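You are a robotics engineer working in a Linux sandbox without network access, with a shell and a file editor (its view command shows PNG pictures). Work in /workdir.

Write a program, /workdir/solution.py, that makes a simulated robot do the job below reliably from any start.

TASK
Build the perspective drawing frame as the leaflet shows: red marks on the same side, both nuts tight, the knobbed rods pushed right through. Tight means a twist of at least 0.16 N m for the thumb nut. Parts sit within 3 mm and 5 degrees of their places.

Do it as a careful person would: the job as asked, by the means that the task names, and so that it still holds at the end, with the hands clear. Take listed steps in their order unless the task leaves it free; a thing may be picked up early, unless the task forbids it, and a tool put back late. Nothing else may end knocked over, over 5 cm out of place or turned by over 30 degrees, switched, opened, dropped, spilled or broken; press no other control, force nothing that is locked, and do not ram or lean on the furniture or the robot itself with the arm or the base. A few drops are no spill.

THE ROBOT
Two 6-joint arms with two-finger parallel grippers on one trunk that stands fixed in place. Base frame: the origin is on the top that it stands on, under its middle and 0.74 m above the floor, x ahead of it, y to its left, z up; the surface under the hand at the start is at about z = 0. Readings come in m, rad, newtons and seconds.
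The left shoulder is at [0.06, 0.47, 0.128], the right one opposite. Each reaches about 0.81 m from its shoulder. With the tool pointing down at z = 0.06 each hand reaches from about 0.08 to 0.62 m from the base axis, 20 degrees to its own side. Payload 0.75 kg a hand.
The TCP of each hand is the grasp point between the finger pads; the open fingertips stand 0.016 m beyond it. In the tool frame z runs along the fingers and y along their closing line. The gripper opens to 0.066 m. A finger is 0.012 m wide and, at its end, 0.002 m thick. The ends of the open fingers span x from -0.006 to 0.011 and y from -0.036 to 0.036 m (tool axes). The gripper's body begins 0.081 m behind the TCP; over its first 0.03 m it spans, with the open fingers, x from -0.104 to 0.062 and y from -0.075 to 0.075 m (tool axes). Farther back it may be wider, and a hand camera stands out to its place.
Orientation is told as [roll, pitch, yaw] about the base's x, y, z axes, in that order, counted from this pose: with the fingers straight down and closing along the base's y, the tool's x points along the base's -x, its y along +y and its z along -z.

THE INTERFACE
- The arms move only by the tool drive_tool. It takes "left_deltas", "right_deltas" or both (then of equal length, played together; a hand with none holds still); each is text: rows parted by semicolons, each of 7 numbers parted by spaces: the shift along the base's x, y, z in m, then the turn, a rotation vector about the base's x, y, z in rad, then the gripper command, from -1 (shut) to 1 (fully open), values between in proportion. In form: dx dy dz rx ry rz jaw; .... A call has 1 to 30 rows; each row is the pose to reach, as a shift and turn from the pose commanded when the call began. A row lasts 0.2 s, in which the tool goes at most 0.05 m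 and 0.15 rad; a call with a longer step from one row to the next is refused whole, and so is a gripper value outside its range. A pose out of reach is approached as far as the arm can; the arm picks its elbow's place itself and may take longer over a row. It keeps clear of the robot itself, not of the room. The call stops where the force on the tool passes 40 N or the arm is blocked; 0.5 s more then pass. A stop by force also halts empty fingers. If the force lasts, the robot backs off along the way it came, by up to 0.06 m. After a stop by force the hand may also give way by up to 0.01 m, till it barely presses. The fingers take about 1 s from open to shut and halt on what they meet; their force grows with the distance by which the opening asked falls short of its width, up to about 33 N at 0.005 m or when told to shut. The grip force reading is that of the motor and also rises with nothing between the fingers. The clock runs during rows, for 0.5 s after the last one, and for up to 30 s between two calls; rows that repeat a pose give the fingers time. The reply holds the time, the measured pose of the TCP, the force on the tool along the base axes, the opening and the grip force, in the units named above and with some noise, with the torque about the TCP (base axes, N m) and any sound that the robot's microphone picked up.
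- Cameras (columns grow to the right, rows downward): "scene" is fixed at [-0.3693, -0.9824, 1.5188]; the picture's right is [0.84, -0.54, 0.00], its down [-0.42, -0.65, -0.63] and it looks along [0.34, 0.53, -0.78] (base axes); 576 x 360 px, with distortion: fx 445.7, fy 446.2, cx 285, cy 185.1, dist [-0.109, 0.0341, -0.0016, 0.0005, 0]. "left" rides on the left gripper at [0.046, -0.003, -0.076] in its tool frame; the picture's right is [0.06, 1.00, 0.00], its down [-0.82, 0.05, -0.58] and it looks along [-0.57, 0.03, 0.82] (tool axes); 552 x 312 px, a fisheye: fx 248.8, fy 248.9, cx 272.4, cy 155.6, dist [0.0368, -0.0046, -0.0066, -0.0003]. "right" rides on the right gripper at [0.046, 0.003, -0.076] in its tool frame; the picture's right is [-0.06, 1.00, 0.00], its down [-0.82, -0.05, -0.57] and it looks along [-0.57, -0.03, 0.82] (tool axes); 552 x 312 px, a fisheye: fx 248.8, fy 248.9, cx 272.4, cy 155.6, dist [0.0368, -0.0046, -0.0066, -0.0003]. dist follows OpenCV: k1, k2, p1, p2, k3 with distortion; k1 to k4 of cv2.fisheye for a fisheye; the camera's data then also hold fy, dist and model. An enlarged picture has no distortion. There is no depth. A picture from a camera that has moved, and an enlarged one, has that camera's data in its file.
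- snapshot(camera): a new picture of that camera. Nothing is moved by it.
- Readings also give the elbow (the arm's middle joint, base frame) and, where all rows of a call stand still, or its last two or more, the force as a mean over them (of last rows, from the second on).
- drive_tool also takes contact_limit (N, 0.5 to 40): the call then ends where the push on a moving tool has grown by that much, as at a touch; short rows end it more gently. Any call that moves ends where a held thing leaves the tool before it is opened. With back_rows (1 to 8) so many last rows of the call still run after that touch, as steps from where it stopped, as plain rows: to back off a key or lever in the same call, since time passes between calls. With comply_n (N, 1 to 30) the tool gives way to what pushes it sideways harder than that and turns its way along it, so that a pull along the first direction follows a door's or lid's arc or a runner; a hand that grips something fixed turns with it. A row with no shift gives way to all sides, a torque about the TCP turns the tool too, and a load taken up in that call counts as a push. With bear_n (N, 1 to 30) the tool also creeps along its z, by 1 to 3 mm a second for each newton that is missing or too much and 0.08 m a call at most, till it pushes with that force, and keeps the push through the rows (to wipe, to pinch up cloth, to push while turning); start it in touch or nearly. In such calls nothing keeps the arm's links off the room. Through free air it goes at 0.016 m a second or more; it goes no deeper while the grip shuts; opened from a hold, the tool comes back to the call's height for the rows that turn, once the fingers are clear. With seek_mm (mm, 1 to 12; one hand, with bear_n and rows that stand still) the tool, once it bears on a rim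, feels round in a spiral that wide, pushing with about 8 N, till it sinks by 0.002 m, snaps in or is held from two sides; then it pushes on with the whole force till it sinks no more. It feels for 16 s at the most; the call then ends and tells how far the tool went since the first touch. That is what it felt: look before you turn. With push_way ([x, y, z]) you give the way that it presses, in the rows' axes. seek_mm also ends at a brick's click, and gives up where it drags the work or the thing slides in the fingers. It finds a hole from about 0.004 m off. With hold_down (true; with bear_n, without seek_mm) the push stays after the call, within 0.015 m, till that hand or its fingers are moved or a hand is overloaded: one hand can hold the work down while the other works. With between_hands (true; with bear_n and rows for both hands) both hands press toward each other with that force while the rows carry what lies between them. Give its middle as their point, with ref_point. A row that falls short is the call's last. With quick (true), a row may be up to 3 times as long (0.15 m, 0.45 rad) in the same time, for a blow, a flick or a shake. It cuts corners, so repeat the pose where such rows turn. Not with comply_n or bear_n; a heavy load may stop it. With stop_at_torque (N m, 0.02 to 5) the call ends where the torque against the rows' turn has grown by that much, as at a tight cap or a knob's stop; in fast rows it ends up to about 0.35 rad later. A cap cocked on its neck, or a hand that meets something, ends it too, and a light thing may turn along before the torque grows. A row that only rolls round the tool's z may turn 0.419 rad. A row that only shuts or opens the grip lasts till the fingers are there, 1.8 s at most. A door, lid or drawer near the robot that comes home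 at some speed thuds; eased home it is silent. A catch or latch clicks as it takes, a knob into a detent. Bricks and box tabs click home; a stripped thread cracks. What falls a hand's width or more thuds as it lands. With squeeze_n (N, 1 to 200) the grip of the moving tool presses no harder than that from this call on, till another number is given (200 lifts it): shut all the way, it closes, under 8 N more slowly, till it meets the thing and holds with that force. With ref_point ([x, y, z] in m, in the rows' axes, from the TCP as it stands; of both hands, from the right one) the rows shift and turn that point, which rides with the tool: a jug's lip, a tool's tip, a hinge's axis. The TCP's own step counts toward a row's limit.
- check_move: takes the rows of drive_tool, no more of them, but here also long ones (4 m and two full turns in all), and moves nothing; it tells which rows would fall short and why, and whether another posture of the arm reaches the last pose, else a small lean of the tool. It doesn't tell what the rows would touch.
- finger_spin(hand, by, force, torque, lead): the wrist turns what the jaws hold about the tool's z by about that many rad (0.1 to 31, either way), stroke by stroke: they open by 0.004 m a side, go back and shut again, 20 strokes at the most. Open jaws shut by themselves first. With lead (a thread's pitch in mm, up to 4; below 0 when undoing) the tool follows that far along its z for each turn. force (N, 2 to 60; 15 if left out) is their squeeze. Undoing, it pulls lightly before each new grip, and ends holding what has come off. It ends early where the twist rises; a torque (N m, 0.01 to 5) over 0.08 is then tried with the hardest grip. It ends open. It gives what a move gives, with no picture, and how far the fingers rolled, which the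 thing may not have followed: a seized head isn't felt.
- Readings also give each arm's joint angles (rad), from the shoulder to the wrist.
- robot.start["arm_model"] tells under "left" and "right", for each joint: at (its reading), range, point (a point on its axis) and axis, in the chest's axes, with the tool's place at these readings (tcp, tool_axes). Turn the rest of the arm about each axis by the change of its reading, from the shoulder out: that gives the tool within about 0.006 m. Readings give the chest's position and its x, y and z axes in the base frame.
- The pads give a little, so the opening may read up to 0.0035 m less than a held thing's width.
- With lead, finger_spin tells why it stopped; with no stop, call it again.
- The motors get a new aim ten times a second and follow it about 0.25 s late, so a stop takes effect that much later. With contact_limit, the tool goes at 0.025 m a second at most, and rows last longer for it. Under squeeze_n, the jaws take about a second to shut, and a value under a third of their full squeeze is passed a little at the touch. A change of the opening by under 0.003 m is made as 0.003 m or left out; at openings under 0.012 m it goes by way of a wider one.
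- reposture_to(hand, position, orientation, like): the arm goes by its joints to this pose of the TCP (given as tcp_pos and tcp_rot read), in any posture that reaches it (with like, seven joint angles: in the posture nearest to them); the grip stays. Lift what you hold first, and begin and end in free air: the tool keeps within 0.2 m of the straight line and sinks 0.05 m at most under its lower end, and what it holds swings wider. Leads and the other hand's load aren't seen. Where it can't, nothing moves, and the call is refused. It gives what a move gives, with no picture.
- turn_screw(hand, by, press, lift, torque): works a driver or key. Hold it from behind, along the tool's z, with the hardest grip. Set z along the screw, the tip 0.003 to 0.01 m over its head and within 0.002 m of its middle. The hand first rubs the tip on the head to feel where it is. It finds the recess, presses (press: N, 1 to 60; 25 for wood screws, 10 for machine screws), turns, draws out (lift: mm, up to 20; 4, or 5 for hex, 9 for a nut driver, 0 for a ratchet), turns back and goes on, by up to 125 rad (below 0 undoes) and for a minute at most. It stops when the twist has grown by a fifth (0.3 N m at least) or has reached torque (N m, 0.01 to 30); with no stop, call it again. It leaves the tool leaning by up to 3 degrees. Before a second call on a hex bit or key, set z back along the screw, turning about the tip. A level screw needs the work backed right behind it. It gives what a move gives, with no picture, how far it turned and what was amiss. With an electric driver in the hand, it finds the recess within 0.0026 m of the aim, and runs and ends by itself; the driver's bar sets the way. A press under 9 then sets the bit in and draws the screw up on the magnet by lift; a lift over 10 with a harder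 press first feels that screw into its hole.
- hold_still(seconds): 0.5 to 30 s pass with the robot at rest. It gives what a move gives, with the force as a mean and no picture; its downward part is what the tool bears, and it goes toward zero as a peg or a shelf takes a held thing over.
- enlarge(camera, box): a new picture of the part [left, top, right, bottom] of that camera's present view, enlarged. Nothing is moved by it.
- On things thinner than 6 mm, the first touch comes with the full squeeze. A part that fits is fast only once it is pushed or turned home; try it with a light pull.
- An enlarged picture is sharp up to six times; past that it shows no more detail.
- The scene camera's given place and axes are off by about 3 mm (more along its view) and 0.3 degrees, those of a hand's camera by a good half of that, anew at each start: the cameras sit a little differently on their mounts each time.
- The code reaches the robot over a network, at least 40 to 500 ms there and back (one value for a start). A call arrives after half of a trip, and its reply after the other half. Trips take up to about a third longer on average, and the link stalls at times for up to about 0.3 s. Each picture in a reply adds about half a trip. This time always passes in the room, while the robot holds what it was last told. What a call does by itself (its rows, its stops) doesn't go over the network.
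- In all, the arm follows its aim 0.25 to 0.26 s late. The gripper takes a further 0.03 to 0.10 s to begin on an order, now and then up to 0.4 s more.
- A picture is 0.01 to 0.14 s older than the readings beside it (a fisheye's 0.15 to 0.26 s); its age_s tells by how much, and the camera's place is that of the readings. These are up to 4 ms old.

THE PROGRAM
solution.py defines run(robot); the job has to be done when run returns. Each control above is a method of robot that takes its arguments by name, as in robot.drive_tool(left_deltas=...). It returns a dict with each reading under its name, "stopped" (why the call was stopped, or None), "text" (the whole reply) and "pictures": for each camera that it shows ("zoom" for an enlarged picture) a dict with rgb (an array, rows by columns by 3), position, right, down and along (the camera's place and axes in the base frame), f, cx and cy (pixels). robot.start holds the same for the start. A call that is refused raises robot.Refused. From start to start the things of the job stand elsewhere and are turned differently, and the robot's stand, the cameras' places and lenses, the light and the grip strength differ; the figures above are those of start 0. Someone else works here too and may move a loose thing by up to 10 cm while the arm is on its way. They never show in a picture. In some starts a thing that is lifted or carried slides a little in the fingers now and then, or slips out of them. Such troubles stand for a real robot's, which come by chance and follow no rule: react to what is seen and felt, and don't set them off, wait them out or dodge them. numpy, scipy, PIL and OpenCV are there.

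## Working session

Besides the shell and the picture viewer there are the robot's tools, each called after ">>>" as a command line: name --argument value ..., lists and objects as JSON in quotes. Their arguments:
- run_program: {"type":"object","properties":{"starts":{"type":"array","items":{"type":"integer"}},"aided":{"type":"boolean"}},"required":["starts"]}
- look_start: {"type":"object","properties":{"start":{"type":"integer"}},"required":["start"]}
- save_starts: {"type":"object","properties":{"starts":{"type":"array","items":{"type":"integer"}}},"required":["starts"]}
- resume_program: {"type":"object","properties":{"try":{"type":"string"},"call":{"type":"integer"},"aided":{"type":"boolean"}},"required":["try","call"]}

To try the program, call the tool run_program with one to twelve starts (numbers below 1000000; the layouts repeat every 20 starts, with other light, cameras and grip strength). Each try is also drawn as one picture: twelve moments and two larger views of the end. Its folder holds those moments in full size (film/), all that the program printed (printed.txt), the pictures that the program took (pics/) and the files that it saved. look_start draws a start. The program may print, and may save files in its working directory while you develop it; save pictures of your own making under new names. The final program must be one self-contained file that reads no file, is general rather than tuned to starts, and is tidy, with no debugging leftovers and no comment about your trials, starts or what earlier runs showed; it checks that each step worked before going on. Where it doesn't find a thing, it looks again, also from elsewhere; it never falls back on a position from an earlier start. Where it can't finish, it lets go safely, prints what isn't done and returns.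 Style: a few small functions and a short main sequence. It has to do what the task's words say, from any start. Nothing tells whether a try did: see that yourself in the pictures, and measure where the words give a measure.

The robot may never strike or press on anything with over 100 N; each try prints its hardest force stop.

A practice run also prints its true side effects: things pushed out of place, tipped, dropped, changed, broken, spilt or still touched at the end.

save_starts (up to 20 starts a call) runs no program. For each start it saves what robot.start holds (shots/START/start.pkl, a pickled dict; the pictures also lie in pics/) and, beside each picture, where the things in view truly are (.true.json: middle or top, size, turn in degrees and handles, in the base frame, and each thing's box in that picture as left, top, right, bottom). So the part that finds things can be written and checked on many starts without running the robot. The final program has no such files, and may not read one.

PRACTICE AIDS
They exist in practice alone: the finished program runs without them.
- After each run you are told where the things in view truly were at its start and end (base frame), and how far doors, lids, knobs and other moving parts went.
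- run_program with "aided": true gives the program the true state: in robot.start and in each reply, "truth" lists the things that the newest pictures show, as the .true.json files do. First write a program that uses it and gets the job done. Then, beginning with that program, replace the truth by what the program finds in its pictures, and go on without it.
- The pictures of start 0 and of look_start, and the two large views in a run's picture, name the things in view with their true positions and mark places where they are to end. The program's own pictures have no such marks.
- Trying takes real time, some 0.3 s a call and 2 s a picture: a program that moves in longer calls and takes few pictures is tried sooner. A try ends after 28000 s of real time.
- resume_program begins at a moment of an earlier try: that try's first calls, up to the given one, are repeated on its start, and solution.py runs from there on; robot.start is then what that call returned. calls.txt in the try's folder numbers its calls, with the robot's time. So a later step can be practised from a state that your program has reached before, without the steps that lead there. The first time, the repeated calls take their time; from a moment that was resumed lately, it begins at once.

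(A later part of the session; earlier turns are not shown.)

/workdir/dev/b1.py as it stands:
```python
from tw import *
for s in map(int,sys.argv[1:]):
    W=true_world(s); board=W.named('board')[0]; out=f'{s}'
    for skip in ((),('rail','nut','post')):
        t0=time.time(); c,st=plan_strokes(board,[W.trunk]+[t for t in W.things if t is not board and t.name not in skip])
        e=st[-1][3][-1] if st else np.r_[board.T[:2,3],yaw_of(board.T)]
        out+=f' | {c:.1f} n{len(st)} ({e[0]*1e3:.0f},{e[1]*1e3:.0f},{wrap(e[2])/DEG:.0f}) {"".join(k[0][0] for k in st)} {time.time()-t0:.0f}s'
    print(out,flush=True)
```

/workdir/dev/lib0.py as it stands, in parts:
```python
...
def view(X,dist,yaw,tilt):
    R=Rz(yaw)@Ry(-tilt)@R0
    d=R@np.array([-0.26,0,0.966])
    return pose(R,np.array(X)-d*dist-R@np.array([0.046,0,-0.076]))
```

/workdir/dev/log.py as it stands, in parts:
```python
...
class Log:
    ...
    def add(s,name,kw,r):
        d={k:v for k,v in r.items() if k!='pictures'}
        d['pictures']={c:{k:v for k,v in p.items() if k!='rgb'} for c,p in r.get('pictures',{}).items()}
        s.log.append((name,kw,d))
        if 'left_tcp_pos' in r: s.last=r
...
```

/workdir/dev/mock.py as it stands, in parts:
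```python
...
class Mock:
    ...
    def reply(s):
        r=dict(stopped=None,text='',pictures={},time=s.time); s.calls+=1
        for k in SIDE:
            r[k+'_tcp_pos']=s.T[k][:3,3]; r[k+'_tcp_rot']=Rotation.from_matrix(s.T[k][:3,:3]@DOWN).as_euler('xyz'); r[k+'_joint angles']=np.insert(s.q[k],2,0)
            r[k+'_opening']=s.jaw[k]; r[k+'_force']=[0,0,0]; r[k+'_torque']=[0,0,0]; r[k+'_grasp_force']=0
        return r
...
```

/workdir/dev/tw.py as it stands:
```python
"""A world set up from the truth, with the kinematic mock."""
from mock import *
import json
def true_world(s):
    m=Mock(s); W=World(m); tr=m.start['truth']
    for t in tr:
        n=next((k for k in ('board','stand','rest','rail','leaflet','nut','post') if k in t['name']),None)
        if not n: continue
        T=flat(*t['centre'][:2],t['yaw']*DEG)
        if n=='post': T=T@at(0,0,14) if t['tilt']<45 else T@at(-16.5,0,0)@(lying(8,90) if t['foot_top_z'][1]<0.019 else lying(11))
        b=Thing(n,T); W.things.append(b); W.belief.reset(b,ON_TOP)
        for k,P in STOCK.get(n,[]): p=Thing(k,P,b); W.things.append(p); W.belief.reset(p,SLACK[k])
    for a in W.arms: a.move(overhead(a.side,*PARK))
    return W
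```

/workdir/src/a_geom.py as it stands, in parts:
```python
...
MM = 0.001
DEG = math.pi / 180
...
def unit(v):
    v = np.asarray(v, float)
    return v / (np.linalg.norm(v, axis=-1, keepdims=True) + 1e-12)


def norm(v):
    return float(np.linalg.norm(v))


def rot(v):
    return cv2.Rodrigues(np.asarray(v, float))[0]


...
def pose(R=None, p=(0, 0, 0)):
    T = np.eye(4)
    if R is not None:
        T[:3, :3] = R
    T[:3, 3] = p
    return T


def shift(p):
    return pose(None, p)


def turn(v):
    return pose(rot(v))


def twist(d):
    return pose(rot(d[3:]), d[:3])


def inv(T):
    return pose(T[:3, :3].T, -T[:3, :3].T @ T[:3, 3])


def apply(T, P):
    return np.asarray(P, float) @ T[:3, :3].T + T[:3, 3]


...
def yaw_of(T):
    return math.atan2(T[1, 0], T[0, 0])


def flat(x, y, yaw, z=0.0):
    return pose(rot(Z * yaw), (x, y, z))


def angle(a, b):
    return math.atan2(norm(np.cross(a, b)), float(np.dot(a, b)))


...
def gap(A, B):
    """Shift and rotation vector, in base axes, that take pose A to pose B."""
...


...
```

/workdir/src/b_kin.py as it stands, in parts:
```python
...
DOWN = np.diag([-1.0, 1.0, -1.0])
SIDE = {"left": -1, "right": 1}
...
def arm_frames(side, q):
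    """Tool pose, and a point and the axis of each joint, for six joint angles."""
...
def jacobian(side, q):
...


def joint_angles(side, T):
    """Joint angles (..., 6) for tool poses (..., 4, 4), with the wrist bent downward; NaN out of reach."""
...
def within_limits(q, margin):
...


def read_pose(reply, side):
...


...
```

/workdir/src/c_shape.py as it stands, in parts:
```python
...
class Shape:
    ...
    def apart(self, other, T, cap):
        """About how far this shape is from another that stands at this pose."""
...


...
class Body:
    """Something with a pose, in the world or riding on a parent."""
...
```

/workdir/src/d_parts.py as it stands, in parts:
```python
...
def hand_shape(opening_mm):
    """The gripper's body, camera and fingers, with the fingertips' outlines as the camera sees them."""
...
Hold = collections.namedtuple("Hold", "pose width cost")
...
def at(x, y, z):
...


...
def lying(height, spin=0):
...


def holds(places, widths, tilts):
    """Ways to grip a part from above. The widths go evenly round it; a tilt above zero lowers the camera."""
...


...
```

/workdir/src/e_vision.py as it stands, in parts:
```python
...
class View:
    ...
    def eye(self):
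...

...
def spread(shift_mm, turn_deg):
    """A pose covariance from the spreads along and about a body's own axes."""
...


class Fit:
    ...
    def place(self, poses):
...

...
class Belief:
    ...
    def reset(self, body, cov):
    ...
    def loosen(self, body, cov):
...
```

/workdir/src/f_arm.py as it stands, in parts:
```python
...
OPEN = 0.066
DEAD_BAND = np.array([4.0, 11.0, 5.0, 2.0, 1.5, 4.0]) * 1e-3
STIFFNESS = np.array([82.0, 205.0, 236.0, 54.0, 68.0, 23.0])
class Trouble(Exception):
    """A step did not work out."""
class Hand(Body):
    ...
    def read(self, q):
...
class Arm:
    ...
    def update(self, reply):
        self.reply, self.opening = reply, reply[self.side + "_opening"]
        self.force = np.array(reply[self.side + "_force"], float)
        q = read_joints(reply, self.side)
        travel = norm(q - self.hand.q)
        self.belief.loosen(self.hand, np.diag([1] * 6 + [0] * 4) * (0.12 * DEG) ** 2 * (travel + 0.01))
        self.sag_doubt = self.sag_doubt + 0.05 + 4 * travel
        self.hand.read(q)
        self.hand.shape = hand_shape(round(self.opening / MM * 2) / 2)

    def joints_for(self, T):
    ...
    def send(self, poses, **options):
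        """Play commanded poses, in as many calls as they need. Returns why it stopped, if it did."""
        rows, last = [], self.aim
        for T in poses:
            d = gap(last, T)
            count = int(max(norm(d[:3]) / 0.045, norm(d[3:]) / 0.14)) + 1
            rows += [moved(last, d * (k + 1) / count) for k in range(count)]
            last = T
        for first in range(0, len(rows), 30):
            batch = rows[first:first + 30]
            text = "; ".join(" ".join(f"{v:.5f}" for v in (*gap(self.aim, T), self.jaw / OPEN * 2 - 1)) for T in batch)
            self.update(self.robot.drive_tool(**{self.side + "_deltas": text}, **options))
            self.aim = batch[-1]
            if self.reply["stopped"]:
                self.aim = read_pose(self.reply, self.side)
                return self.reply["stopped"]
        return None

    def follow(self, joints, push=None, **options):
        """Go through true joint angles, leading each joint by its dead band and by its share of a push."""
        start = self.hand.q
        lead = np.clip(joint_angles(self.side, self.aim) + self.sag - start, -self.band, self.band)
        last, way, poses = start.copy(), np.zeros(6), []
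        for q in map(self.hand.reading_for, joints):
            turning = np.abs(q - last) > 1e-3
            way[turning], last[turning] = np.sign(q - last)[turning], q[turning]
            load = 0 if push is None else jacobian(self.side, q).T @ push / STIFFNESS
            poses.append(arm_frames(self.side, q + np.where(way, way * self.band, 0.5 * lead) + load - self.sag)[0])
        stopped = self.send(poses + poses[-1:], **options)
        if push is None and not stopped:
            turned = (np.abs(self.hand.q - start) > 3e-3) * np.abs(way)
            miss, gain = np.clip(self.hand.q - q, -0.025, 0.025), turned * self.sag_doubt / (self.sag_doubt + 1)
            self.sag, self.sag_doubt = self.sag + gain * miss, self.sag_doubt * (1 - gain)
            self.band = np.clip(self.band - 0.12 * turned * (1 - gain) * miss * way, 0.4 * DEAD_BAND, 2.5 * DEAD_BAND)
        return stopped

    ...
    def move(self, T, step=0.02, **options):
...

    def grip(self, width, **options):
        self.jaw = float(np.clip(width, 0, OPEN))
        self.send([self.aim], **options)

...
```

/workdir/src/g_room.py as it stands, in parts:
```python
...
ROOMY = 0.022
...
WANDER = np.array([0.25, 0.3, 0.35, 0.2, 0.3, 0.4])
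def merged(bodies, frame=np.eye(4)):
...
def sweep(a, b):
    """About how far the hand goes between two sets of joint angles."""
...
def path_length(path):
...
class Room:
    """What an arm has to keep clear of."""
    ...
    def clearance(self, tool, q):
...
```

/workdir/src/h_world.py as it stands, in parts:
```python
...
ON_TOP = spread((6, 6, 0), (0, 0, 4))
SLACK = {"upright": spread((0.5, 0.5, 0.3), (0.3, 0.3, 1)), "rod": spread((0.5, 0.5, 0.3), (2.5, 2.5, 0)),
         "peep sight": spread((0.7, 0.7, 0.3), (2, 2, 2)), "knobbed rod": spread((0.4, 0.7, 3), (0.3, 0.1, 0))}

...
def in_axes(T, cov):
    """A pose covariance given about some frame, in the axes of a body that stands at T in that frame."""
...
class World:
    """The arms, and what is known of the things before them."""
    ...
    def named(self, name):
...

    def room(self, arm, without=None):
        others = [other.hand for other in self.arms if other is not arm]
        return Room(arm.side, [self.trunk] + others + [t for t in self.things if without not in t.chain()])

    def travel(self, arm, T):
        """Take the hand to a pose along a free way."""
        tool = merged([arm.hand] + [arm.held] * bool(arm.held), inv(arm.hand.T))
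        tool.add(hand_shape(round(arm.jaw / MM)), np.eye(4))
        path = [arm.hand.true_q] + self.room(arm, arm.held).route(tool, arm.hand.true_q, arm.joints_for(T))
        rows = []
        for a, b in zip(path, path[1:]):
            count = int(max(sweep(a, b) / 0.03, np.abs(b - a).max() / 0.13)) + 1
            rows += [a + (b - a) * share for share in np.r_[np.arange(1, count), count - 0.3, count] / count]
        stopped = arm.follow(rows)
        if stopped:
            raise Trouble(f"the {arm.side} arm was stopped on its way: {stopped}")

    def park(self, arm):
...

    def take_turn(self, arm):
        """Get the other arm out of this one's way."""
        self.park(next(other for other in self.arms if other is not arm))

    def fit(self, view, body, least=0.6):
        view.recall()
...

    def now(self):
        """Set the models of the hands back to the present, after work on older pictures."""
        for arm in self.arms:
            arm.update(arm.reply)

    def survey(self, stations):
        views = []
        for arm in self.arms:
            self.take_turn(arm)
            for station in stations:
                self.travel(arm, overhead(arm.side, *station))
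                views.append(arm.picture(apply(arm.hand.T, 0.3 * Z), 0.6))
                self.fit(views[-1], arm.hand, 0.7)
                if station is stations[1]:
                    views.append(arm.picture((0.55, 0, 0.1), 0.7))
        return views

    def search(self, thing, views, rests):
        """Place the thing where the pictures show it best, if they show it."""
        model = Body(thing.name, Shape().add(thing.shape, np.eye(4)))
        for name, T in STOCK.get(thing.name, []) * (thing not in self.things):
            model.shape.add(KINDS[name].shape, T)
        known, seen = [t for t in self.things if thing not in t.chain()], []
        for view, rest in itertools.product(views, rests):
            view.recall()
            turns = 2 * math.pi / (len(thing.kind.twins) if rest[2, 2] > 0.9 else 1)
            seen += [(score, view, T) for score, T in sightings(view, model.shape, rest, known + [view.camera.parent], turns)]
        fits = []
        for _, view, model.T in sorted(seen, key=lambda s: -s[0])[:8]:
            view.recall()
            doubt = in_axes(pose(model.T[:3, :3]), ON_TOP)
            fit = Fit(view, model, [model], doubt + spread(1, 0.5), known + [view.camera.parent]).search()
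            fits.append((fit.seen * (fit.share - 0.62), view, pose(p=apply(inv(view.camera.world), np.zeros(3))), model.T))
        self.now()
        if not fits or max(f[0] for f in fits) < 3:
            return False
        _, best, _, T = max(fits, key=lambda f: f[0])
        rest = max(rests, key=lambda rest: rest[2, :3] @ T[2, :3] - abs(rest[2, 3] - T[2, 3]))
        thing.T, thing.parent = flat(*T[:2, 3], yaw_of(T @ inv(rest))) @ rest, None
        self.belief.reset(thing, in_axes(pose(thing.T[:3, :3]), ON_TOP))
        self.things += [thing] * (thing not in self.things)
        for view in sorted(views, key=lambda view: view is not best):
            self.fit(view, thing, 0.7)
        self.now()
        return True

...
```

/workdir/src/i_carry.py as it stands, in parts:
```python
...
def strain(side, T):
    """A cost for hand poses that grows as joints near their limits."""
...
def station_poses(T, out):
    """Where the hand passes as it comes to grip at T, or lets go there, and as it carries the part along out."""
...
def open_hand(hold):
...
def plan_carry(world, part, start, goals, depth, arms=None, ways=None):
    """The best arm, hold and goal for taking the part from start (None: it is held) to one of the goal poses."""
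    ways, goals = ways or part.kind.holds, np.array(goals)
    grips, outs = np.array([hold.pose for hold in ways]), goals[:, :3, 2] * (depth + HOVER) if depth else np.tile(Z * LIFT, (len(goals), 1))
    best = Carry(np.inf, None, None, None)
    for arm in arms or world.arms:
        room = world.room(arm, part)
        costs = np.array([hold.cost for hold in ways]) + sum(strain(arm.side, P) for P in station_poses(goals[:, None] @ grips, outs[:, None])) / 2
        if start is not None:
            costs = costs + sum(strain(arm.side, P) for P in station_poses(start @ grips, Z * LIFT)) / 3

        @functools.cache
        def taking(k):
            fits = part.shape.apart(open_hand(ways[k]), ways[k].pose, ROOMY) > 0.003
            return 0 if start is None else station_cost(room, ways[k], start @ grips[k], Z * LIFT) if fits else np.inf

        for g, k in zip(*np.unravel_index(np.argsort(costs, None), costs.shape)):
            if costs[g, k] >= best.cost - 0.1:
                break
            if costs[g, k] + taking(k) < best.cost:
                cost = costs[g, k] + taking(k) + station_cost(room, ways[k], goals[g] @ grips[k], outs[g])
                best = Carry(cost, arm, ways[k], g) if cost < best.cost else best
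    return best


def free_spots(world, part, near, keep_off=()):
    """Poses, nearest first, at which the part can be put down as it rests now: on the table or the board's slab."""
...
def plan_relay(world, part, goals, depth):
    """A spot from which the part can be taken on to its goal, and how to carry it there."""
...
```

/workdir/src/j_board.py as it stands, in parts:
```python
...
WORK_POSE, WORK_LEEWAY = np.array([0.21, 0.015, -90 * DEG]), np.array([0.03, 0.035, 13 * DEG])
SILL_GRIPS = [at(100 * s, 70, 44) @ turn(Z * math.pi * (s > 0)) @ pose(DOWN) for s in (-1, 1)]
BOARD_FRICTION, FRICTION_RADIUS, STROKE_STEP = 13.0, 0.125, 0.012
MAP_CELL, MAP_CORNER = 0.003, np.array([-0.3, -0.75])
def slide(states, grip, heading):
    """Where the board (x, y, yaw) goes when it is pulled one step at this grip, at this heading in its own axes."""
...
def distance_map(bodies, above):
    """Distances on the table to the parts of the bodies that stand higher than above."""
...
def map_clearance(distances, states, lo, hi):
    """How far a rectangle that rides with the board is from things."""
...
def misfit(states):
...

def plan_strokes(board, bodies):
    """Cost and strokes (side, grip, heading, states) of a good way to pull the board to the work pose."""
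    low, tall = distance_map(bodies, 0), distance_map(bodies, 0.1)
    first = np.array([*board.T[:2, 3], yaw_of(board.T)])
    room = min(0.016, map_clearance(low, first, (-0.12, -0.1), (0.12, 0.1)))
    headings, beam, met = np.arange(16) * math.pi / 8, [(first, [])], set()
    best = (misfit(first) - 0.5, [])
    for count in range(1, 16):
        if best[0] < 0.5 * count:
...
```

```bash
cd /workdir && python3 - <<'E'
p='src/j_board.py'; s=open(p).read()
a=s.index('def plan_strokes'); 
s=s[:a]+'''def board_poses(states):
    T = np.zeros((*states.shape[:-1], 4, 4)) + np.eye(4)
    T[..., 0, 0] = T[..., 1, 1] = np.cos(states[..., 2])
    T[..., 1, 0], T[..., 0, 1], T[..., :2, 3] = np.sin(states[..., 2]), -np.sin(states[..., 2]), states[..., :2]
    return T


def strokes_from(states, low, tall, room):
    """Every stroke that starts at one of the states and hits nothing: (misfit at its end, index of the state, stroke)."""
    headings, found = np.arange(16) * math.pi / 8, []
    for grip, extra in SILL_GRIPS:
        track = np.array(list(itertools.accumulate(range(10), lambda now, _: slide(now, grip, headings), initial=np.repeat(states[:, None], 16, 1))))
        body = apply(grip, hand_shape(66).corners[0])[:, :2]
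        free = (map_clearance(low, track, (-0.12, -0.1), (0.12, 0.1)) >= room) & (map_clearance(tall, track, body.min(0), body.max(0)) > 0.008)
        for side in SIDE:
            q = joint_angles(side, board_poses(track) @ grip)
            good = np.logical_and.accumulate(free & within_limits(q, 0.15) & (np.abs(q - q[0]).max(-1) < 2))
            good &= within_limits(joint_angles(side, shift(Z * SILL_HOVER) @ board_poses(track) @ grip), 0.1)
            good &= good[0] & (np.arange(len(track)) > 1)[:, None, None]
            found += [(value + extra, b, Stroke(side, grip, headings[h], track[:n + 1, b, h]))
                      for value, (n, b, h) in zip(misfit(track[good]), np.argwhere(good))]
    return found


def plan_strokes(board, bodies):
    """The cost and the strokes of a good way to pull the board to the work pose, past the bodies."""
    low, tall = distance_map(bodies, 0), distance_map(bodies, 0.1)
    first = np.array([*board.T[:2, 3], yaw_of(board.T)])
    room = min(0.016, map_clearance(low, first, (-0.12, -0.1), (0.12, 0.1)))
    best, beam, met = (misfit(first) - 0.5, []), {0: (first, [])}, set()
    for count in range(1, 20):
        if best[0] < 0.5 * count or not beam:
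            break
        before, beam = list(beam.values()), {}
        for value, b, stroke in sorted(strokes_from(np.array([state for state, _ in before]), low, tall, room), key=lambda f: f[0]):
            cell = tuple(np.round(stroke.track[-1] / (0.012, 0.012, 0.08)))
            if cell not in met and len(beam) < 250:
                met.add(cell)
                beam[cell] = (stroke.track[-1], before[b][1] + [stroke])
                best = min(best, (value + 0.5 * count, beam[cell][1]), key=lambda plan: plan[0])
    return best


def pull(world, board, stroke):
    """Grip the sill and make one stroke."""
    arm = world.arms[list(SIDE).index(stroke.side)]
    world.take_turn(arm)
    arm.jaw = OPEN
    world.travel(arm, shift(Z * SILL_HOVER) @ board.T @ stroke.grip)
    for height in (0.03, 0.018):
        world.confirm(arm, board, (board.T @ stroke.grip)[:3, 3], 0.6)
        arm.settle(shift(Z * height) @ board.T @ stroke.grip, tries=4 if height < 0.02 else 1)
    arm.glide(board.T @ stroke.grip)
    if arm.hand.T[2, 3] < stroke.grip[2, 3] + 0.005:
        arm.grip(0)
        grip, state, joints, pushes = inv(board.T) @ arm.hand.T, np.array([*board.T[:2, 3], yaw_of(board.T)]), [], []
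        for _ in stroke.track[1:]:
            state = slide(state, grip, stroke.heading)
            joints += [arm.joints_for(flat(*state) @ grip)] * 2
            pushes += [np.r_[rot(Z * (state[2] + stroke.heading)) @ X * BOARD_FRICTION + 3 * Z, 0, 0, 0]] * 2
        arm.follow(joints, pushes)
        arm.relax()
        board.T = flat(*(arm.hand.T @ inv(grip))[:2, 3], yaw_of(arm.hand.T @ inv(grip)))
        world.belief.loosen(board, ON_TOP)
        arm.grip(OPEN)
    arm.glide(shift(Z * SILL_HOVER) @ arm.hand.T, 0.015)
    world.confirm(arm, board, board.T[:3, 3], 0.8)


def bring_board(world):
    """Pull the board to where both hands reach all of it, first setting aside small parts that are in the way."""
    board = world.named("board")[0]
    for _ in range(25):
        others = [world.trunk] + [t for t in world.things if t is not board]
        cost, strokes = plan_strokes(board, others)
        if cost > 3:
            loose = [t for t in others[1:] if t.kind.holds and t.parent is None]
            easy, free_strokes = plan_strokes(board, [t for t in others if t not in loose])
            swept = [Body("board", board.shape, flat(*state)) for stroke in free_strokes for state in stroke.track[::2]]
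            if easy < cost - 3 and any(set_aside(world, t, swept) for t in loose if merged(swept).apart(t.shape, t.T, 0.02) < 0.016):
                continue
        if not strokes:
            return
        pull(world, board, strokes[0])
'''
s=s.replace('''SILL_GRIPS = [at(100 * s, 70, 44) @ turn(Z * math.pi * (s > 0)) @ pose(DOWN) for s in (-1, 1)]
BOARD_FRICTION, FRICTION_RADIUS, STROKE_STEP = 13.0, 0.125, 0.012''','''SILL_GRIPS = [(at(x * s, 70, z) @ turn(Z * math.pi * (s > 0)) @ turn(-Y * tilt * DEG) @ pose(DOWN), extra)
              for s in (-1, 1) for x, z, tilt, extra in ((102, 44, 0, 0), (111, 43, 30, 0.3))]
BOARD_FRICTION, FRICTION_RADIUS, STROKE_STEP, SILL_HOVER = 13.0, 0.125, 0.012, 0.07
Stroke = collections.namedtuple("Stroke", "side grip heading track")''')
open(p,'w').write(s)

p='src/f_arm.py'; s=open(p).read()
s=s.replace('''                self.aim = read_pose(self.reply, self.side)
                return self.reply["stopped"]
        return None
''','''                self.resume()
                return self.reply["stopped"]
        return None

    def resume(self):
        """Take up the commanded pose anew, after the robot has chosen it by itself."""
        self.aim, self.sag_doubt = arm_frames(self.side, self.hand.q - self.sag)[0], self.sag_doubt + 10
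''')
s=s.replace('''        for q in map(self.hand.reading_for, joints):
''','''        loads = np.broadcast_to(0.0 if push is None else push, (len(joints), 6))
        for q, wrench in zip(map(self.hand.reading_for, joints), loads):
''')
s=s.replace("load = 0 if push is None else jacobian(self.side, q).T @ push / STIFFNESS","load = jacobian(self.side, q).T @ wrench / STIFFNESS")
s=s.replace('''    def grip(self''','''    def glide(self, T, step=0.008, **options):
        """A slow straight move that has to go through."""
        stopped = self.move(T, step, **options)
        if stopped:
            raise Trouble(f"the {self.side} arm was stopped: {stopped}")

    def settle(self, T, tip=(0, 0, 0), tries=4):
        """Move to a pose, and again till the tip (in the hand's axes) is close to its place."""
        for _ in range(tries):
            self.glide(T)
            if norm(apply(T, tip) - apply(self.hand.T, tip)) < 0.9 * MM:
                break

    def relax(self):
        """Stop pressing on whatever the hand touches."""
        self.follow([self.hand.true_q], np.zeros(6))

    def grip(self''')
open(p,'w').write(s)

p='src/h_world.py'; s=open(p).read()
s=s.replace('''    def now(self):''','''    def confirm(self, arm, thing, point, half_angle):
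        """Correct the poses of a thing and of what it stands in; it has to be found."""
        chain = thing.chain()[::-1]
        self.belief.loosen(chain[0], in_axes(pose(chain[0].T[:3, :3]), spread((1, 1, 0), (0, 0, 0.4))))
        if not self.look(arm, point, half_angle, chain)[-1]:
            raise Trouble(f"the {thing.name} is not where it was")

    def now(self):''')
s=s.replace("view, pose(p=apply(inv(view.camera.world), np.zeros(3))), model.T))","view, model.T))").replace("_, best, _, T = max","_, best, T = max")
open(p,'w').write(s)
E
cat > src/k_build.py <<'E'


# ---------------------------------------------------------------- handling the parts

Seat = collections.namedtuple("Seat", "parent pose stops")
IN_HAND = spread((1.5, 0.5, 1.5), (1, 2.5, 1))
SEATED = {"rod": spread(0.3, (1, 1, 0)), "knobbed rod": spread((0.3, 0.3, 1), (0.1, 0.1, 0))}


def fetch(world, part, carry):
    """Grip the part and lift it clear."""
    arm, hold = carry.arm, carry.hold
    world.take_turn(arm)
    arm.jaw = min(hold.width + GAPE, OPEN)
    world.travel(arm, part.world @ hold.pose @ shift(-Z * BACK))
    world.confirm(arm, part, (part.world @ hold.pose)[:3, 3], 0.55)
    arm.glide(part.world @ hold.pose @ shift(-Z * 0.04))
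    world.confirm(arm, part, (part.world @ hold.pose)[:3, 3], 0.35)
    arm.settle(part.world @ hold.pose @ shift(-Z * 0.025), tries=2)
    arm.settle(part.world @ hold.pose, tries=2)
    off = gap(np.eye(4), inv(arm.hand.T) @ part.world @ hold.pose)
    arm.grip(0)
    if not max(hold.width - 0.005, 0.0008) < arm.opening < hold.width + 0.003:
        arm.grip(hold.width + GAPE)
        arm.glide(arm.hand.T @ shift(-Z * BACK))
        raise Trouble(f"the fingers missed the {part.name}")
    part.T, part.parent, arm.held = twist(off * (1, 0, 1, 0, 1, 0)) @ inv(hold.pose), arm.hand, part
    world.belief.reset(part, in_axes(part.T, IN_HAND))
    arm.glide(shift(Z * LIFT) @ arm.hand.T)


def let_go(world, arm, parent, T, doubt):
    """Open the fingers on a part that now stands at T on the parent, and draw the hand back."""
    part = arm.held
    arm.relax()
    arm.grip(arm.opening + GAPE)
    part.T, part.parent, arm.held = T, parent, None
    world.belief.reset(part, doubt)
    arm.glide(arm.hand.T @ shift(-Z * BACK))


def put_down(world, arm, goal):
    """Stand the held part on a flat top."""
    part = arm.held
    world.travel(arm, shift(Z * LIFT) @ goal @ inv(part.T))
    world.look(arm, goal[:3, 3], 0.6, [part] + world.named("board"))
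    arm.settle(shift(Z * 0.008) @ goal @ inv(part.T), tries=2)
    arm.glide(shift(-Z * 0.001) @ goal @ inv(part.T), 0.003, push=np.r_[-2 * Z, 0, 0, 0])
    spot = shift((part.world[:3, 3] - goal[:3, 3]) * (1, 1, 0)) @ goal
    let_go(world, arm, None, spot, in_axes(pose(spot[:3, :3]), spread((2, 2, 0), (0, 0, 2))))


def carry_to(world, part, carry, goals):
    """Take the part to one of the goal poses on a flat top."""
    fetch(world, part, carry)
    put_down(world, carry.arm, goals[carry.goal])


def set_aside(world, part, keep_off):
    """Move a loose part off the ground that some bodies take up; tells whether that could be done."""
    for spots in itertools.islice(free_spots(world, part, part.middle, keep_off), 30):
        spots = [min(([spot @ twin for spot in spots for twin in part.kind.twins]), key=lambda T: norm(gap(T, part.world)[3:]))] + spots
        carry = plan_carry(world, part, part.world, spots, 0)
        if carry.cost < 3:
            carry_to(world, part, carry, spots)
            return True
    return False


class Fitting:
    """A held part on its way into its seat, along its own z."""

    def __init__(self, world, arm, seat, twin):
        self.world, self.arm, self.part, self.seat, self.twin = world, arm, arm.held, seat, twin
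        self.tip = Z * self.part.shape.skin[:, 2].min()

    @property
    def goal(self):
        return self.seat.parent.world @ self.seat.pose @ self.twin

    @property
    def off(self):
        return gap(np.eye(4), inv(self.goal) @ self.part.world)

    def hand_at(self, short, aside=(0, 0)):
        return self.goal @ shift((*aside, short)) @ inv(self.part.T)

    def push(self, force):
        return np.r_[-force * self.goal[:3, 2], 0, 0, 0]

    def look(self, half_angle, loose=0.0):
        self.world.belief.loosen(self.part, in_axes(self.part.T, IN_HAND) * loose)
        mouth = apply(self.goal, self.tip + Z * self.seat.stops[0])
        point = self.arm.camera.world[:3, 3] + sum(unit(p - self.arm.camera.world[:3, 3]) for p in (mouth, self.arm.hand.T[:3, 3]))
        found = self.world.look(self.arm, point if half_angle > 0.4 else mouth, half_angle, self.seat.parent.chain()[::-1] + [self.part])
        return found[-1] and any(found[:-1])

    def aim(self):
        """Bring the part's tip just over the mouth of its seat."""
        depth = self.seat.stops[0]
        if not self.look(0.6, 1.0):
            raise Trouble(f"the {self.part.name} or its seat cannot be seen")
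        self.arm.glide(self.hand_at(depth + 0.012))
        self.look(0.3)
        self.arm.settle(self.hand_at(depth + 0.003), apply(self.part.T, self.tip))

    def feel(self, force, radius):
        """Circle with a light push, so that the tip finds its way in."""
        short, turns = self.off[2], np.linspace(0, 1, 24)
        ring = radius * np.minimum(2 * turns, 1)[:, None] * np.column_stack([np.cos(6 * math.pi * turns), np.sin(6 * math.pi * turns)])
        self.arm.follow([self.arm.joints_for(self.hand_at(short, aside)) for aside in [*ring, (0, 0)]], self.push(force))

    def advance(self, short):
        """Slide the part on till it is this far short of its seat; tells whether it got there."""
        for force, radius in ((3, 0.002), (4, 0.004), (0, 0)):
            self.arm.glide(self.hand_at(short), 0.005, push=self.push(2 if short else 5))
            if self.off[2] < short + 0.002:
                return True
            if force:
                self.feel(force, radius)
        return False


def fit_in(world, arm, seat):
    """Put the held part into its seat."""
    part = arm.held
    held = Hold(inv(part.T), arm.opening + 0.002, 0)
    carry = plan_carry(world, part, None, [seat.parent.world @ seat.pose @ twin for twin in part.kind.twins], seat.stops[0], [arm], [held])
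    if carry.arm is None:
        raise Trouble(f"the {part.name} cannot be brought to its seat as it is held")
    fitting = Fitting(world, arm, seat, part.kind.twins[carry.goal])
    world.travel(arm, fitting.hand_at(seat.stops[0] + HOVER))
    for _ in range(3):
        fitting.aim()
        if part.name == "nut":
            return screw_on(fitting)
        if all(fitting.advance(short) for short in seat.stops[1:]):
            fitting.look(0.6, 1.0)
            if abs(fitting.off[2]) < 0.003:
                let_go(world, arm, seat.parent, seat.pose, SEATED.get(part.name, spread(0.4, 0.3)))
                part.built = True
                return
        arm.glide(fitting.hand_at(seat.stops[0] + HOVER))
    raise Trouble(f"the {part.name} does not go into its seat")


def screw_on(fitting):
    arm, part, seat, world = fitting.arm, fitting.part, fitting.seat, fitting.world
    arm.glide(fitting.hand_at(seat.stops[1]), 0.003, push=fitting.push(3))
    for _ in range(3):
        arm.update(world.robot.finger_spin(hand=arm.side, by=31, force=15, torque=0.25, lead=1.0))
        print(arm.reply["text"][:400], fitting.off / MM)
        if arm.reply["stopped"]:
            break
    arm.resume()
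    let_go(world, arm, seat.parent, seat.pose, spread((0.4, 0.4, 3), (0.5, 0.5, 0)))
    part.built = True
    world.confirm(arm, part, part.middle, 0.3)


def install(world, name, seat):
    """Build in one part of this name."""
    for _ in range(4):
        parts = [part for part in world.named(name) if not part.built]
        goals = [seat.parent.world @ seat.pose @ twin for twin in parts[0].kind.twins]
        carry, part = min(((plan_carry(world, part, part.world, goals, seat.stops[0]), part) for part in parts), key=lambda c: c[0].cost)
        if carry.arm:
            fetch(world, part, carry)
            fit_in(world, carry.arm, seat)
            return part
        (_, carry, spots), part = min(((plan_relay(world, part, goals, seat.stops[0]), part) for part in parts), key=lambda c: c[0][0])
        if not carry:
            break
        carry_to(world, part, carry, spots)
    raise Trouble(f"no way is found to bring a {name} to its seat")


def stops(*millimetres):
    return np.array(millimetres) * MM


def build(world):
    board = world.named("board")[0]
    uprights = [install(world, "upright", Seat(board, at(x, 65, 37), stops(24, 15, 0))) for x in (91, -91)]
    for x in (40, 0, -40):
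        install(world, "rod", Seat(board, at(x, 75, 13), stops(24, 14, 0)))
    install(world, "rail", Seat(board, at(0, 69, 157), stops(24, 16, 7, 0)))
    for upright in uprights:
        install(world, "nut", Seat(upright, at(0, 0, 136), stops(8, 6)))
    for z in (77, 117):
        install(world, "knobbed rod", Seat(board, at(-110, 65, 0) @ lying(z), stops(212, 200, 35, 20, 0)))
    post = install(world, "post", Seat(board, at(0, -75, 25), stops(14, 7, 0)))
    install(world, "peep sight", Seat(post, at(0, 0, 31), stops(16, 9, 0)))
E
sed -i 's/e=st\[-1\]\[3\]\[-1\]/e=st[-1].track[-1]/; s/k\[0\]\[0\] for k in st/(k[0][0] if k.grip[2,2]<-0.99 else k[0][0].upper()) for k in st/; s/"".join((k/"".join(((k/; s/upper()) for k in st)/upper()) for k in st))/' dev/b1.py; cat dev/b1.py | tail -2; (python3 dev/b1.py 0 1 3 6 8 > /tmp/o1 2>&1 &  python3 dev/b1.py 13 16 17 18 19 > /tmp/o2 2>&1; wait); cat /tmp/o1 /tmp/o2
```

```text
        out+=f' | {c:.1f} n{len(st)} ({e[0]*1e3:.0f},{e[1]*1e3:.0f},{wrap(e[2])/DEG:.0f}) {"".join(((k[0][0] if k.grip[2,2]<-0.99 else k[0][0].upper()) for k in st))} {time.time()-t0:.0f}s'
    print(out,flush=True)
0 | 3.4 n5 (211,-16,-94) llrlr 3s | 3.1 n4 (201,-13,-94) lrlR 3s
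1 | 5.7 n1 (276,10,-83) l 0s | 1.0 n2 (216,16,-91) rl 0s
3 | 20.0 n18 (228,2,-132) LrLLrLLrLllrlrrrrL 3s | 5.5 n10 (192,27,-93) lrlrrrRLRl 4s
6 | 5.1 n6 (211,65,-92) lrlRRl 6s | 1.1 n2 (209,7,-92) Rl 0s
8 | 4.6 n8 (196,-0,-85) LlllrlRl 6s | 3.9 n7 (195,3,-87) rrrrlrl 4s
13 | 3.0 n6 (212,15,-90) rrrlRl 3s | 3.0 n6 (212,15,-90) rrrlRl 3s
16 | 45.9 n9 (209,85,-10) LllllllLl 2s | 3.0 n6 (214,15,-90) Lllllr 3s
17 | 5.2 n5 (215,-24,-74) rlrlr 5s | 1.8 n3 (206,0,-87) Rll 1s
18 | 3.0 n6 (208,19,-91) RLlllr 4s | 3.0 n6 (209,13,-91) RLlllr 4s
19 | 3.5 n7 (207,17,-90) rrrrrlr 3s | 2.0 n4 (214,12,-90) rrRl 2s
```

```bash
cd /workdir && cat > dev/p1.py <<'E'
from tw import *
import traceback
S.DEAD_BAND[:]=1e-9; S.STIFFNESS[:]=1e9
S.World.look=lambda self,arm,p,h,b:[True]*len(b)
S.print=lambda *a:None
f0=S.fetch; out=[]
def tilt(h): return round(math.copysign(angle(h.pose[:3,2],-Z),-h.pose[2,0])/DEG)
def fetch(W,part,c):
    W.robot.width=c.hold.width-0.002; out.append(f'{part.name[:3]}:{c.arm.side[0]}{tilt(c.hold)}/{c.cost:.1f}'); f0(W,part,c)
S.fetch=fetch
p0=S.put_down
def put_down(W,arm,goal): out.append(f'>({goal[0,3]*1e3:.0f},{goal[1,3]*1e3:.0f},{goal[2,3]*1e3:.0f})'); p0(W,arm,goal)
S.put_down=put_down
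r0=Mock.reply
def reply(s):
    r=r0(s)
    for k in SIDE:
        if r[k+'_opening']<1e-4: r[k+'_opening']=getattr(s,'width') if 'width' in s.__dict__ else 0
    return r
Mock.reply=reply
for s in map(int,sys.argv[1:]):
    W=true_world(s); out.clear(); t0=time.time()
    try:
        S.bring_board(W); b=W.named('board')[0].T; out.append(f'B({b[0,3]*1e3:.0f},{b[1,3]*1e3:.0f},{yaw_of(b)/DEG:.0f}) {time.time()-t0:.0f}s'); S.build(W)
    except S.Trouble as e: out.append('TROUBLE '+str(e))
    except Exception: traceback.print_exc()
    print(s,' '.join(out),f'| {time.time()-t0:.0f}s sim {W.robot.time:.0f}',flush=True)
E
export OMP_NUM_THREADS=1 OPENBLAS_NUM_THREADS=1; (timeout 500 python3 dev/p1.py 15 5 > /tmp/o1 2>&1 &  timeout 500 python3 dev/p1.py 11 9 > /tmp/o2 2>&1; wait); cat /tmp/o1 /tmp/o2 | cut -c1-600 | tail -40
```

```text
15 B(205,30,-90) 0s upr:l16/0.5 upr:l0/0.0 TROUBLE the left arm finds no free way | 32s sim 42
5 B(211,26,-91) 1s upr:l16/0.5 upr:l0/0.0 TROUBLE the left arm finds no free way | 36s sim 92
11 B(203,24,-95) 0s upr:l16/0.5 upr:l0/0.0 TROUBLE the left arm finds no free way | 35s sim 63
9 B(210,14,-92) 1s TROUBLE no way is found to bring a upright to its seat | 11s sim 54
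```

```bash
cd /workdir && cat > /tmp/dbg.py <<'E'
import sys; sys.path.insert(0,'/workdir/dev'); sys.argv=['x']
exec(open('/workdir/dev/p1.py').read())
r0_=S.Room.route
def route(self,tool,a,b):
    print('route',arm_frames(self.side,a)[0][:3,3]*1e3,arm_frames(self.side,b)[0][:3,3]*1e3,round(self.clearance(tool,a)*1e3,1),round(self.clearance(tool,b)*1e3,1),a,b); t0=time.time(); r=r0_(self,tool,a,b); print(len(r),round(time.time()-t0,1)); return r
S.Room.route=route
W=true_world(15)
try: S.build(W)
except S.Trouble as e: print(e)
W=true_world(9); S.Room.route=r0_; S.bring_board(W); board=W.named('board')[0]
for part in W.named('upright'):
    print(part.world[:3,3]); room=W.room(W.arms[0],part)
    for h in part.kind.holds[:4]:
        print(tilt(h),[round(float(strain('left',P)),1) for P in station_poses(part.world@h.pose,Z*LIFT)],[round(room.clearance(open_hand(h),joint_angles('left',P))*1e3) for P in station_poses(part.world@h.pose,Z*LIFT)])
        T=board.world@at(91,65,37)@h.pose; print([round(float(strain('left',P)),1) for P in station_poses(T,Z*.054)])
E
OMP_NUM_THREADS=1 python3 /tmp/dbg.py 2>&1 | tail -40
```

```text
route [200. 420. 290.] [327.2  350.95 179.87] 22.0 11.9 [ 0.34 -0.67  1.94  0.    1.87  0.34] [ 0.25 -0.15  1.92  0.26  1.48 -2.01]
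2 0.4
route [318.08 338.84 167.  ] [270. -61. 188.] 16.0 22.0 [ 0.29 -0.15  1.98  0.26  1.42 -1.98] [ 1.16  0.62  0.81  0.11  1.46 -0.41]
2 0.7
route [270.   -45.84 186.87] [278.96 286.93 182.  ] 11.9 15.9 [ 1.14  0.55  0.94  0.12  1.4  -0.43] [ 0.7  -0.23  1.98 -0.    1.4  -1.52]
the left arm finds no free way
[0.42 0.36 0.03]
0 [0.0, 0.0, 0.0, 0.0, 0.0] [18, 22, 22, 22, 22]
[inf, inf, inf, inf, inf]
8 [0.0, 0.0, 0.0, 0.0, 0.0] [17, 22, 22, 22, 22]
[0.7, inf, inf, inf, inf]
16 [0.0, 0.0, 0.0, 0.0, 0.0] [18, 22, 22, 22, 22]
[0.0, 0.0, 0.0, 0.1, 0.3]
24 [0.0, 0.0, 0.0, 0.0, 0.0] [18, 22, 22, 22, 22]
[0.0, 0.0, 0.0, 0.0, 0.0]
[0.4  0.3  0.03]
0 [0.0, 0.0, 0.0, 0.0, 0.0] [16, 22, 22, 22, 22]
[inf, inf, inf, inf, inf]
8 [0.0, 0.0, 0.0, 0.0, 0.0] [6, 22, 22, 21, 22]
[0.7, inf, inf, inf, inf]
16 [0.0, 0.0, 0.0, 0.0, 0.0] [-1, 22, 22, 16, 22]
[0.0, 0.0, 0.0, 0.1, 0.3]
24 [0.0, 0.0, 0.0, 0.0, 0.0] [-8, 15, 22, 10, 22]
[0.0, 0.0, 0.0, 0.0, 0.0]
```

```bash
cd /workdir && python3 - <<'E'
p='src/g_room.py'; s=open(p).read()
a=s.index('    def route(')
s=s[:a]+'''    def waypoints(self, start, goal, rng):
        """Joint angles worth passing: above and behind both ends, then ever farther from the straight way."""
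        for height, end in itertools.product((0.03, 0.06, 0.1, 0.15), (start, goal)):
            T = arm_frames(self.side, end)[0]
            yield from joint_angles(self.side, np.array([shift(Z * height) @ T, T @ shift(-Z * height)]))
        for count in range(1000):
            yield start + (goal - start) * rng.uniform(-0.1, 1.1) + rng.normal(size=6) * WANDER * rng.uniform(0.2, 1 + count / 400)

    def route(self, tool, start, goal, ramp):
        """Joint angles to pass on the way. The hand keeps farther off things, by ramp, the farther it is from both ends."""
        ends = [(q, self.clearance(tool, q) - 0.002) for q in (start, goal)]

        def free(q):
            return self.clearance(tool, q) >= min([ROOMY - 0.002] + [c + ramp * max(sweep(q, end) - 0.02, 0) for end, c in ends])

        def open_leg(a, b):
            return all(free(q) for q in rng.permutation(np.linspace(a, b, int(sweep(a, b) / 0.008) + 3)[1:-1]))

        def link(paths, q):
            nearest = sorted((path + [q] for path in paths), key=path_length)
            return next((path for path in nearest[:3] + nearest[3::len(nearest) // 4 + 1] if open_leg(*path[-2:])), None)

        rng, trees, found = np.random.default_rng(0), ([[start]], [[goal]]), []
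        if open_leg(start, goal):
            return [start, goal]
        for q in self.waypoints(start, goal, rng):
            if within_limits(q, 0.08) and free(q):
                links = [link(paths, q) for paths in trees]
                for paths, path in zip(trees, links):
                    paths += [path] if path else []
                found += [links[0] + links[1][-2::-1]] if all(links) else []
            if len(found) >= 6:
                break
        return min(found, key=lambda path: path_length(path) + 0.05 * len(path), default=None)
'''
open(p,'w').write(s)
p='src/h_world.py'; s=open(p).read()
s=s.replace('''    def room(self, arm, without=None):
        others = [other.hand for other in self.arms if other is not arm]
        return Room(arm.side, [self.trunk] + others + [t for t in self.things if without not in t.chain()])
''','''    def other(self, arm):
        return self.arms[arm is self.arms[0]]

    def obstacles(self, without=None):
        return [self.trunk] + [thing for thing in self.things if without not in thing.chain()]
''')
s=s.replace('''        path = [arm.hand.true_q] + self.room(arm, arm.held).route(tool, arm.hand.true_q, arm.joints_for(T))
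''','''        room, ends = Room(arm.side, self.obstacles(arm.held) + [self.other(arm).hand]), (arm.hand.true_q, arm.joints_for(T))
        path = room.route(tool, *ends, 0.15) or room.route(tool, *ends, 0.02)
        if not path:
            raise Trouble(f"the {arm.side} arm finds no free way")
''')
s=s.replace('''    def take_turn(self, arm):
        """Get the other arm out of this one's way."""
        self.park(next(other for other in self.arms if other is not arm))

''','')
s=s.replace("self.take_turn(arm)","self.park(self.other(arm))")
open(p,'w').write(s)
p='src/i_carry.py'; s=open(p).read()
s=s.replace("room = world.room(arm, part)","room = Room(arm.side, world.obstacles(part))")
open(p,'w').write(s)
E
sed -i 's/world.take_turn(arm)/world.park(world.other(arm))/' src/*.py
export OMP_NUM_THREADS=1 OPENBLAS_NUM_THREADS=1; (timeout 500 python3 dev/p1.py 15 5 > /tmp/o1 2>&1 &  timeout 500 python3 dev/p1.py 11 9 > /tmp/o2 2>&1; wait); cat /tmp/o1 /tmp/o2 | cut -c1-600 | tail -40
```

```text
15 B(205,30,-90) 0s upr:l16/0.5 upr:l0/0.0 rod:l8/0.1 rod:l0/0.0 rod:l0/0.0 rai:r0/2.4 nut:r0/2.1 TROUBLE no way is found to bring a nut to its seat | 17s sim 248
5 B(211,26,-91) 1s upr:l16/0.5 upr:l0/0.0 rod:l8/0.1 rod:l0/0.0 rod:l0/0.0 rai:r0/2.4 nut:r0/2.1 nut:r0/2.1 >(170,25,25) nut:l0/2.1 TROUBLE no way is found to bring a knobbed rod to its seat | 22s sim 370
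11 B(203,24,-95) 0s upr:l16/0.5 upr:l0/0.0 rod:l8/0.1 rod:l0/0.0 rod:l0/0.0 rai:r0/2.2 nut:r0/2.1 nut:r0/2.1 >(170,25,25) nut:l0/2.1 TROUBLE no way is found to bring a knobbed rod to its seat | 23s sim 348
9 B(210,14,-92) 1s upr:l16/0.7 upr:l0/0.0 rod:l8/0.2 rod:l0/0.0 rod:l0/0.0 rai:r0/2.2 nut:r0/2.1 TROUBLE no way is found to bring a nut to its seat | 15s sim 290
```

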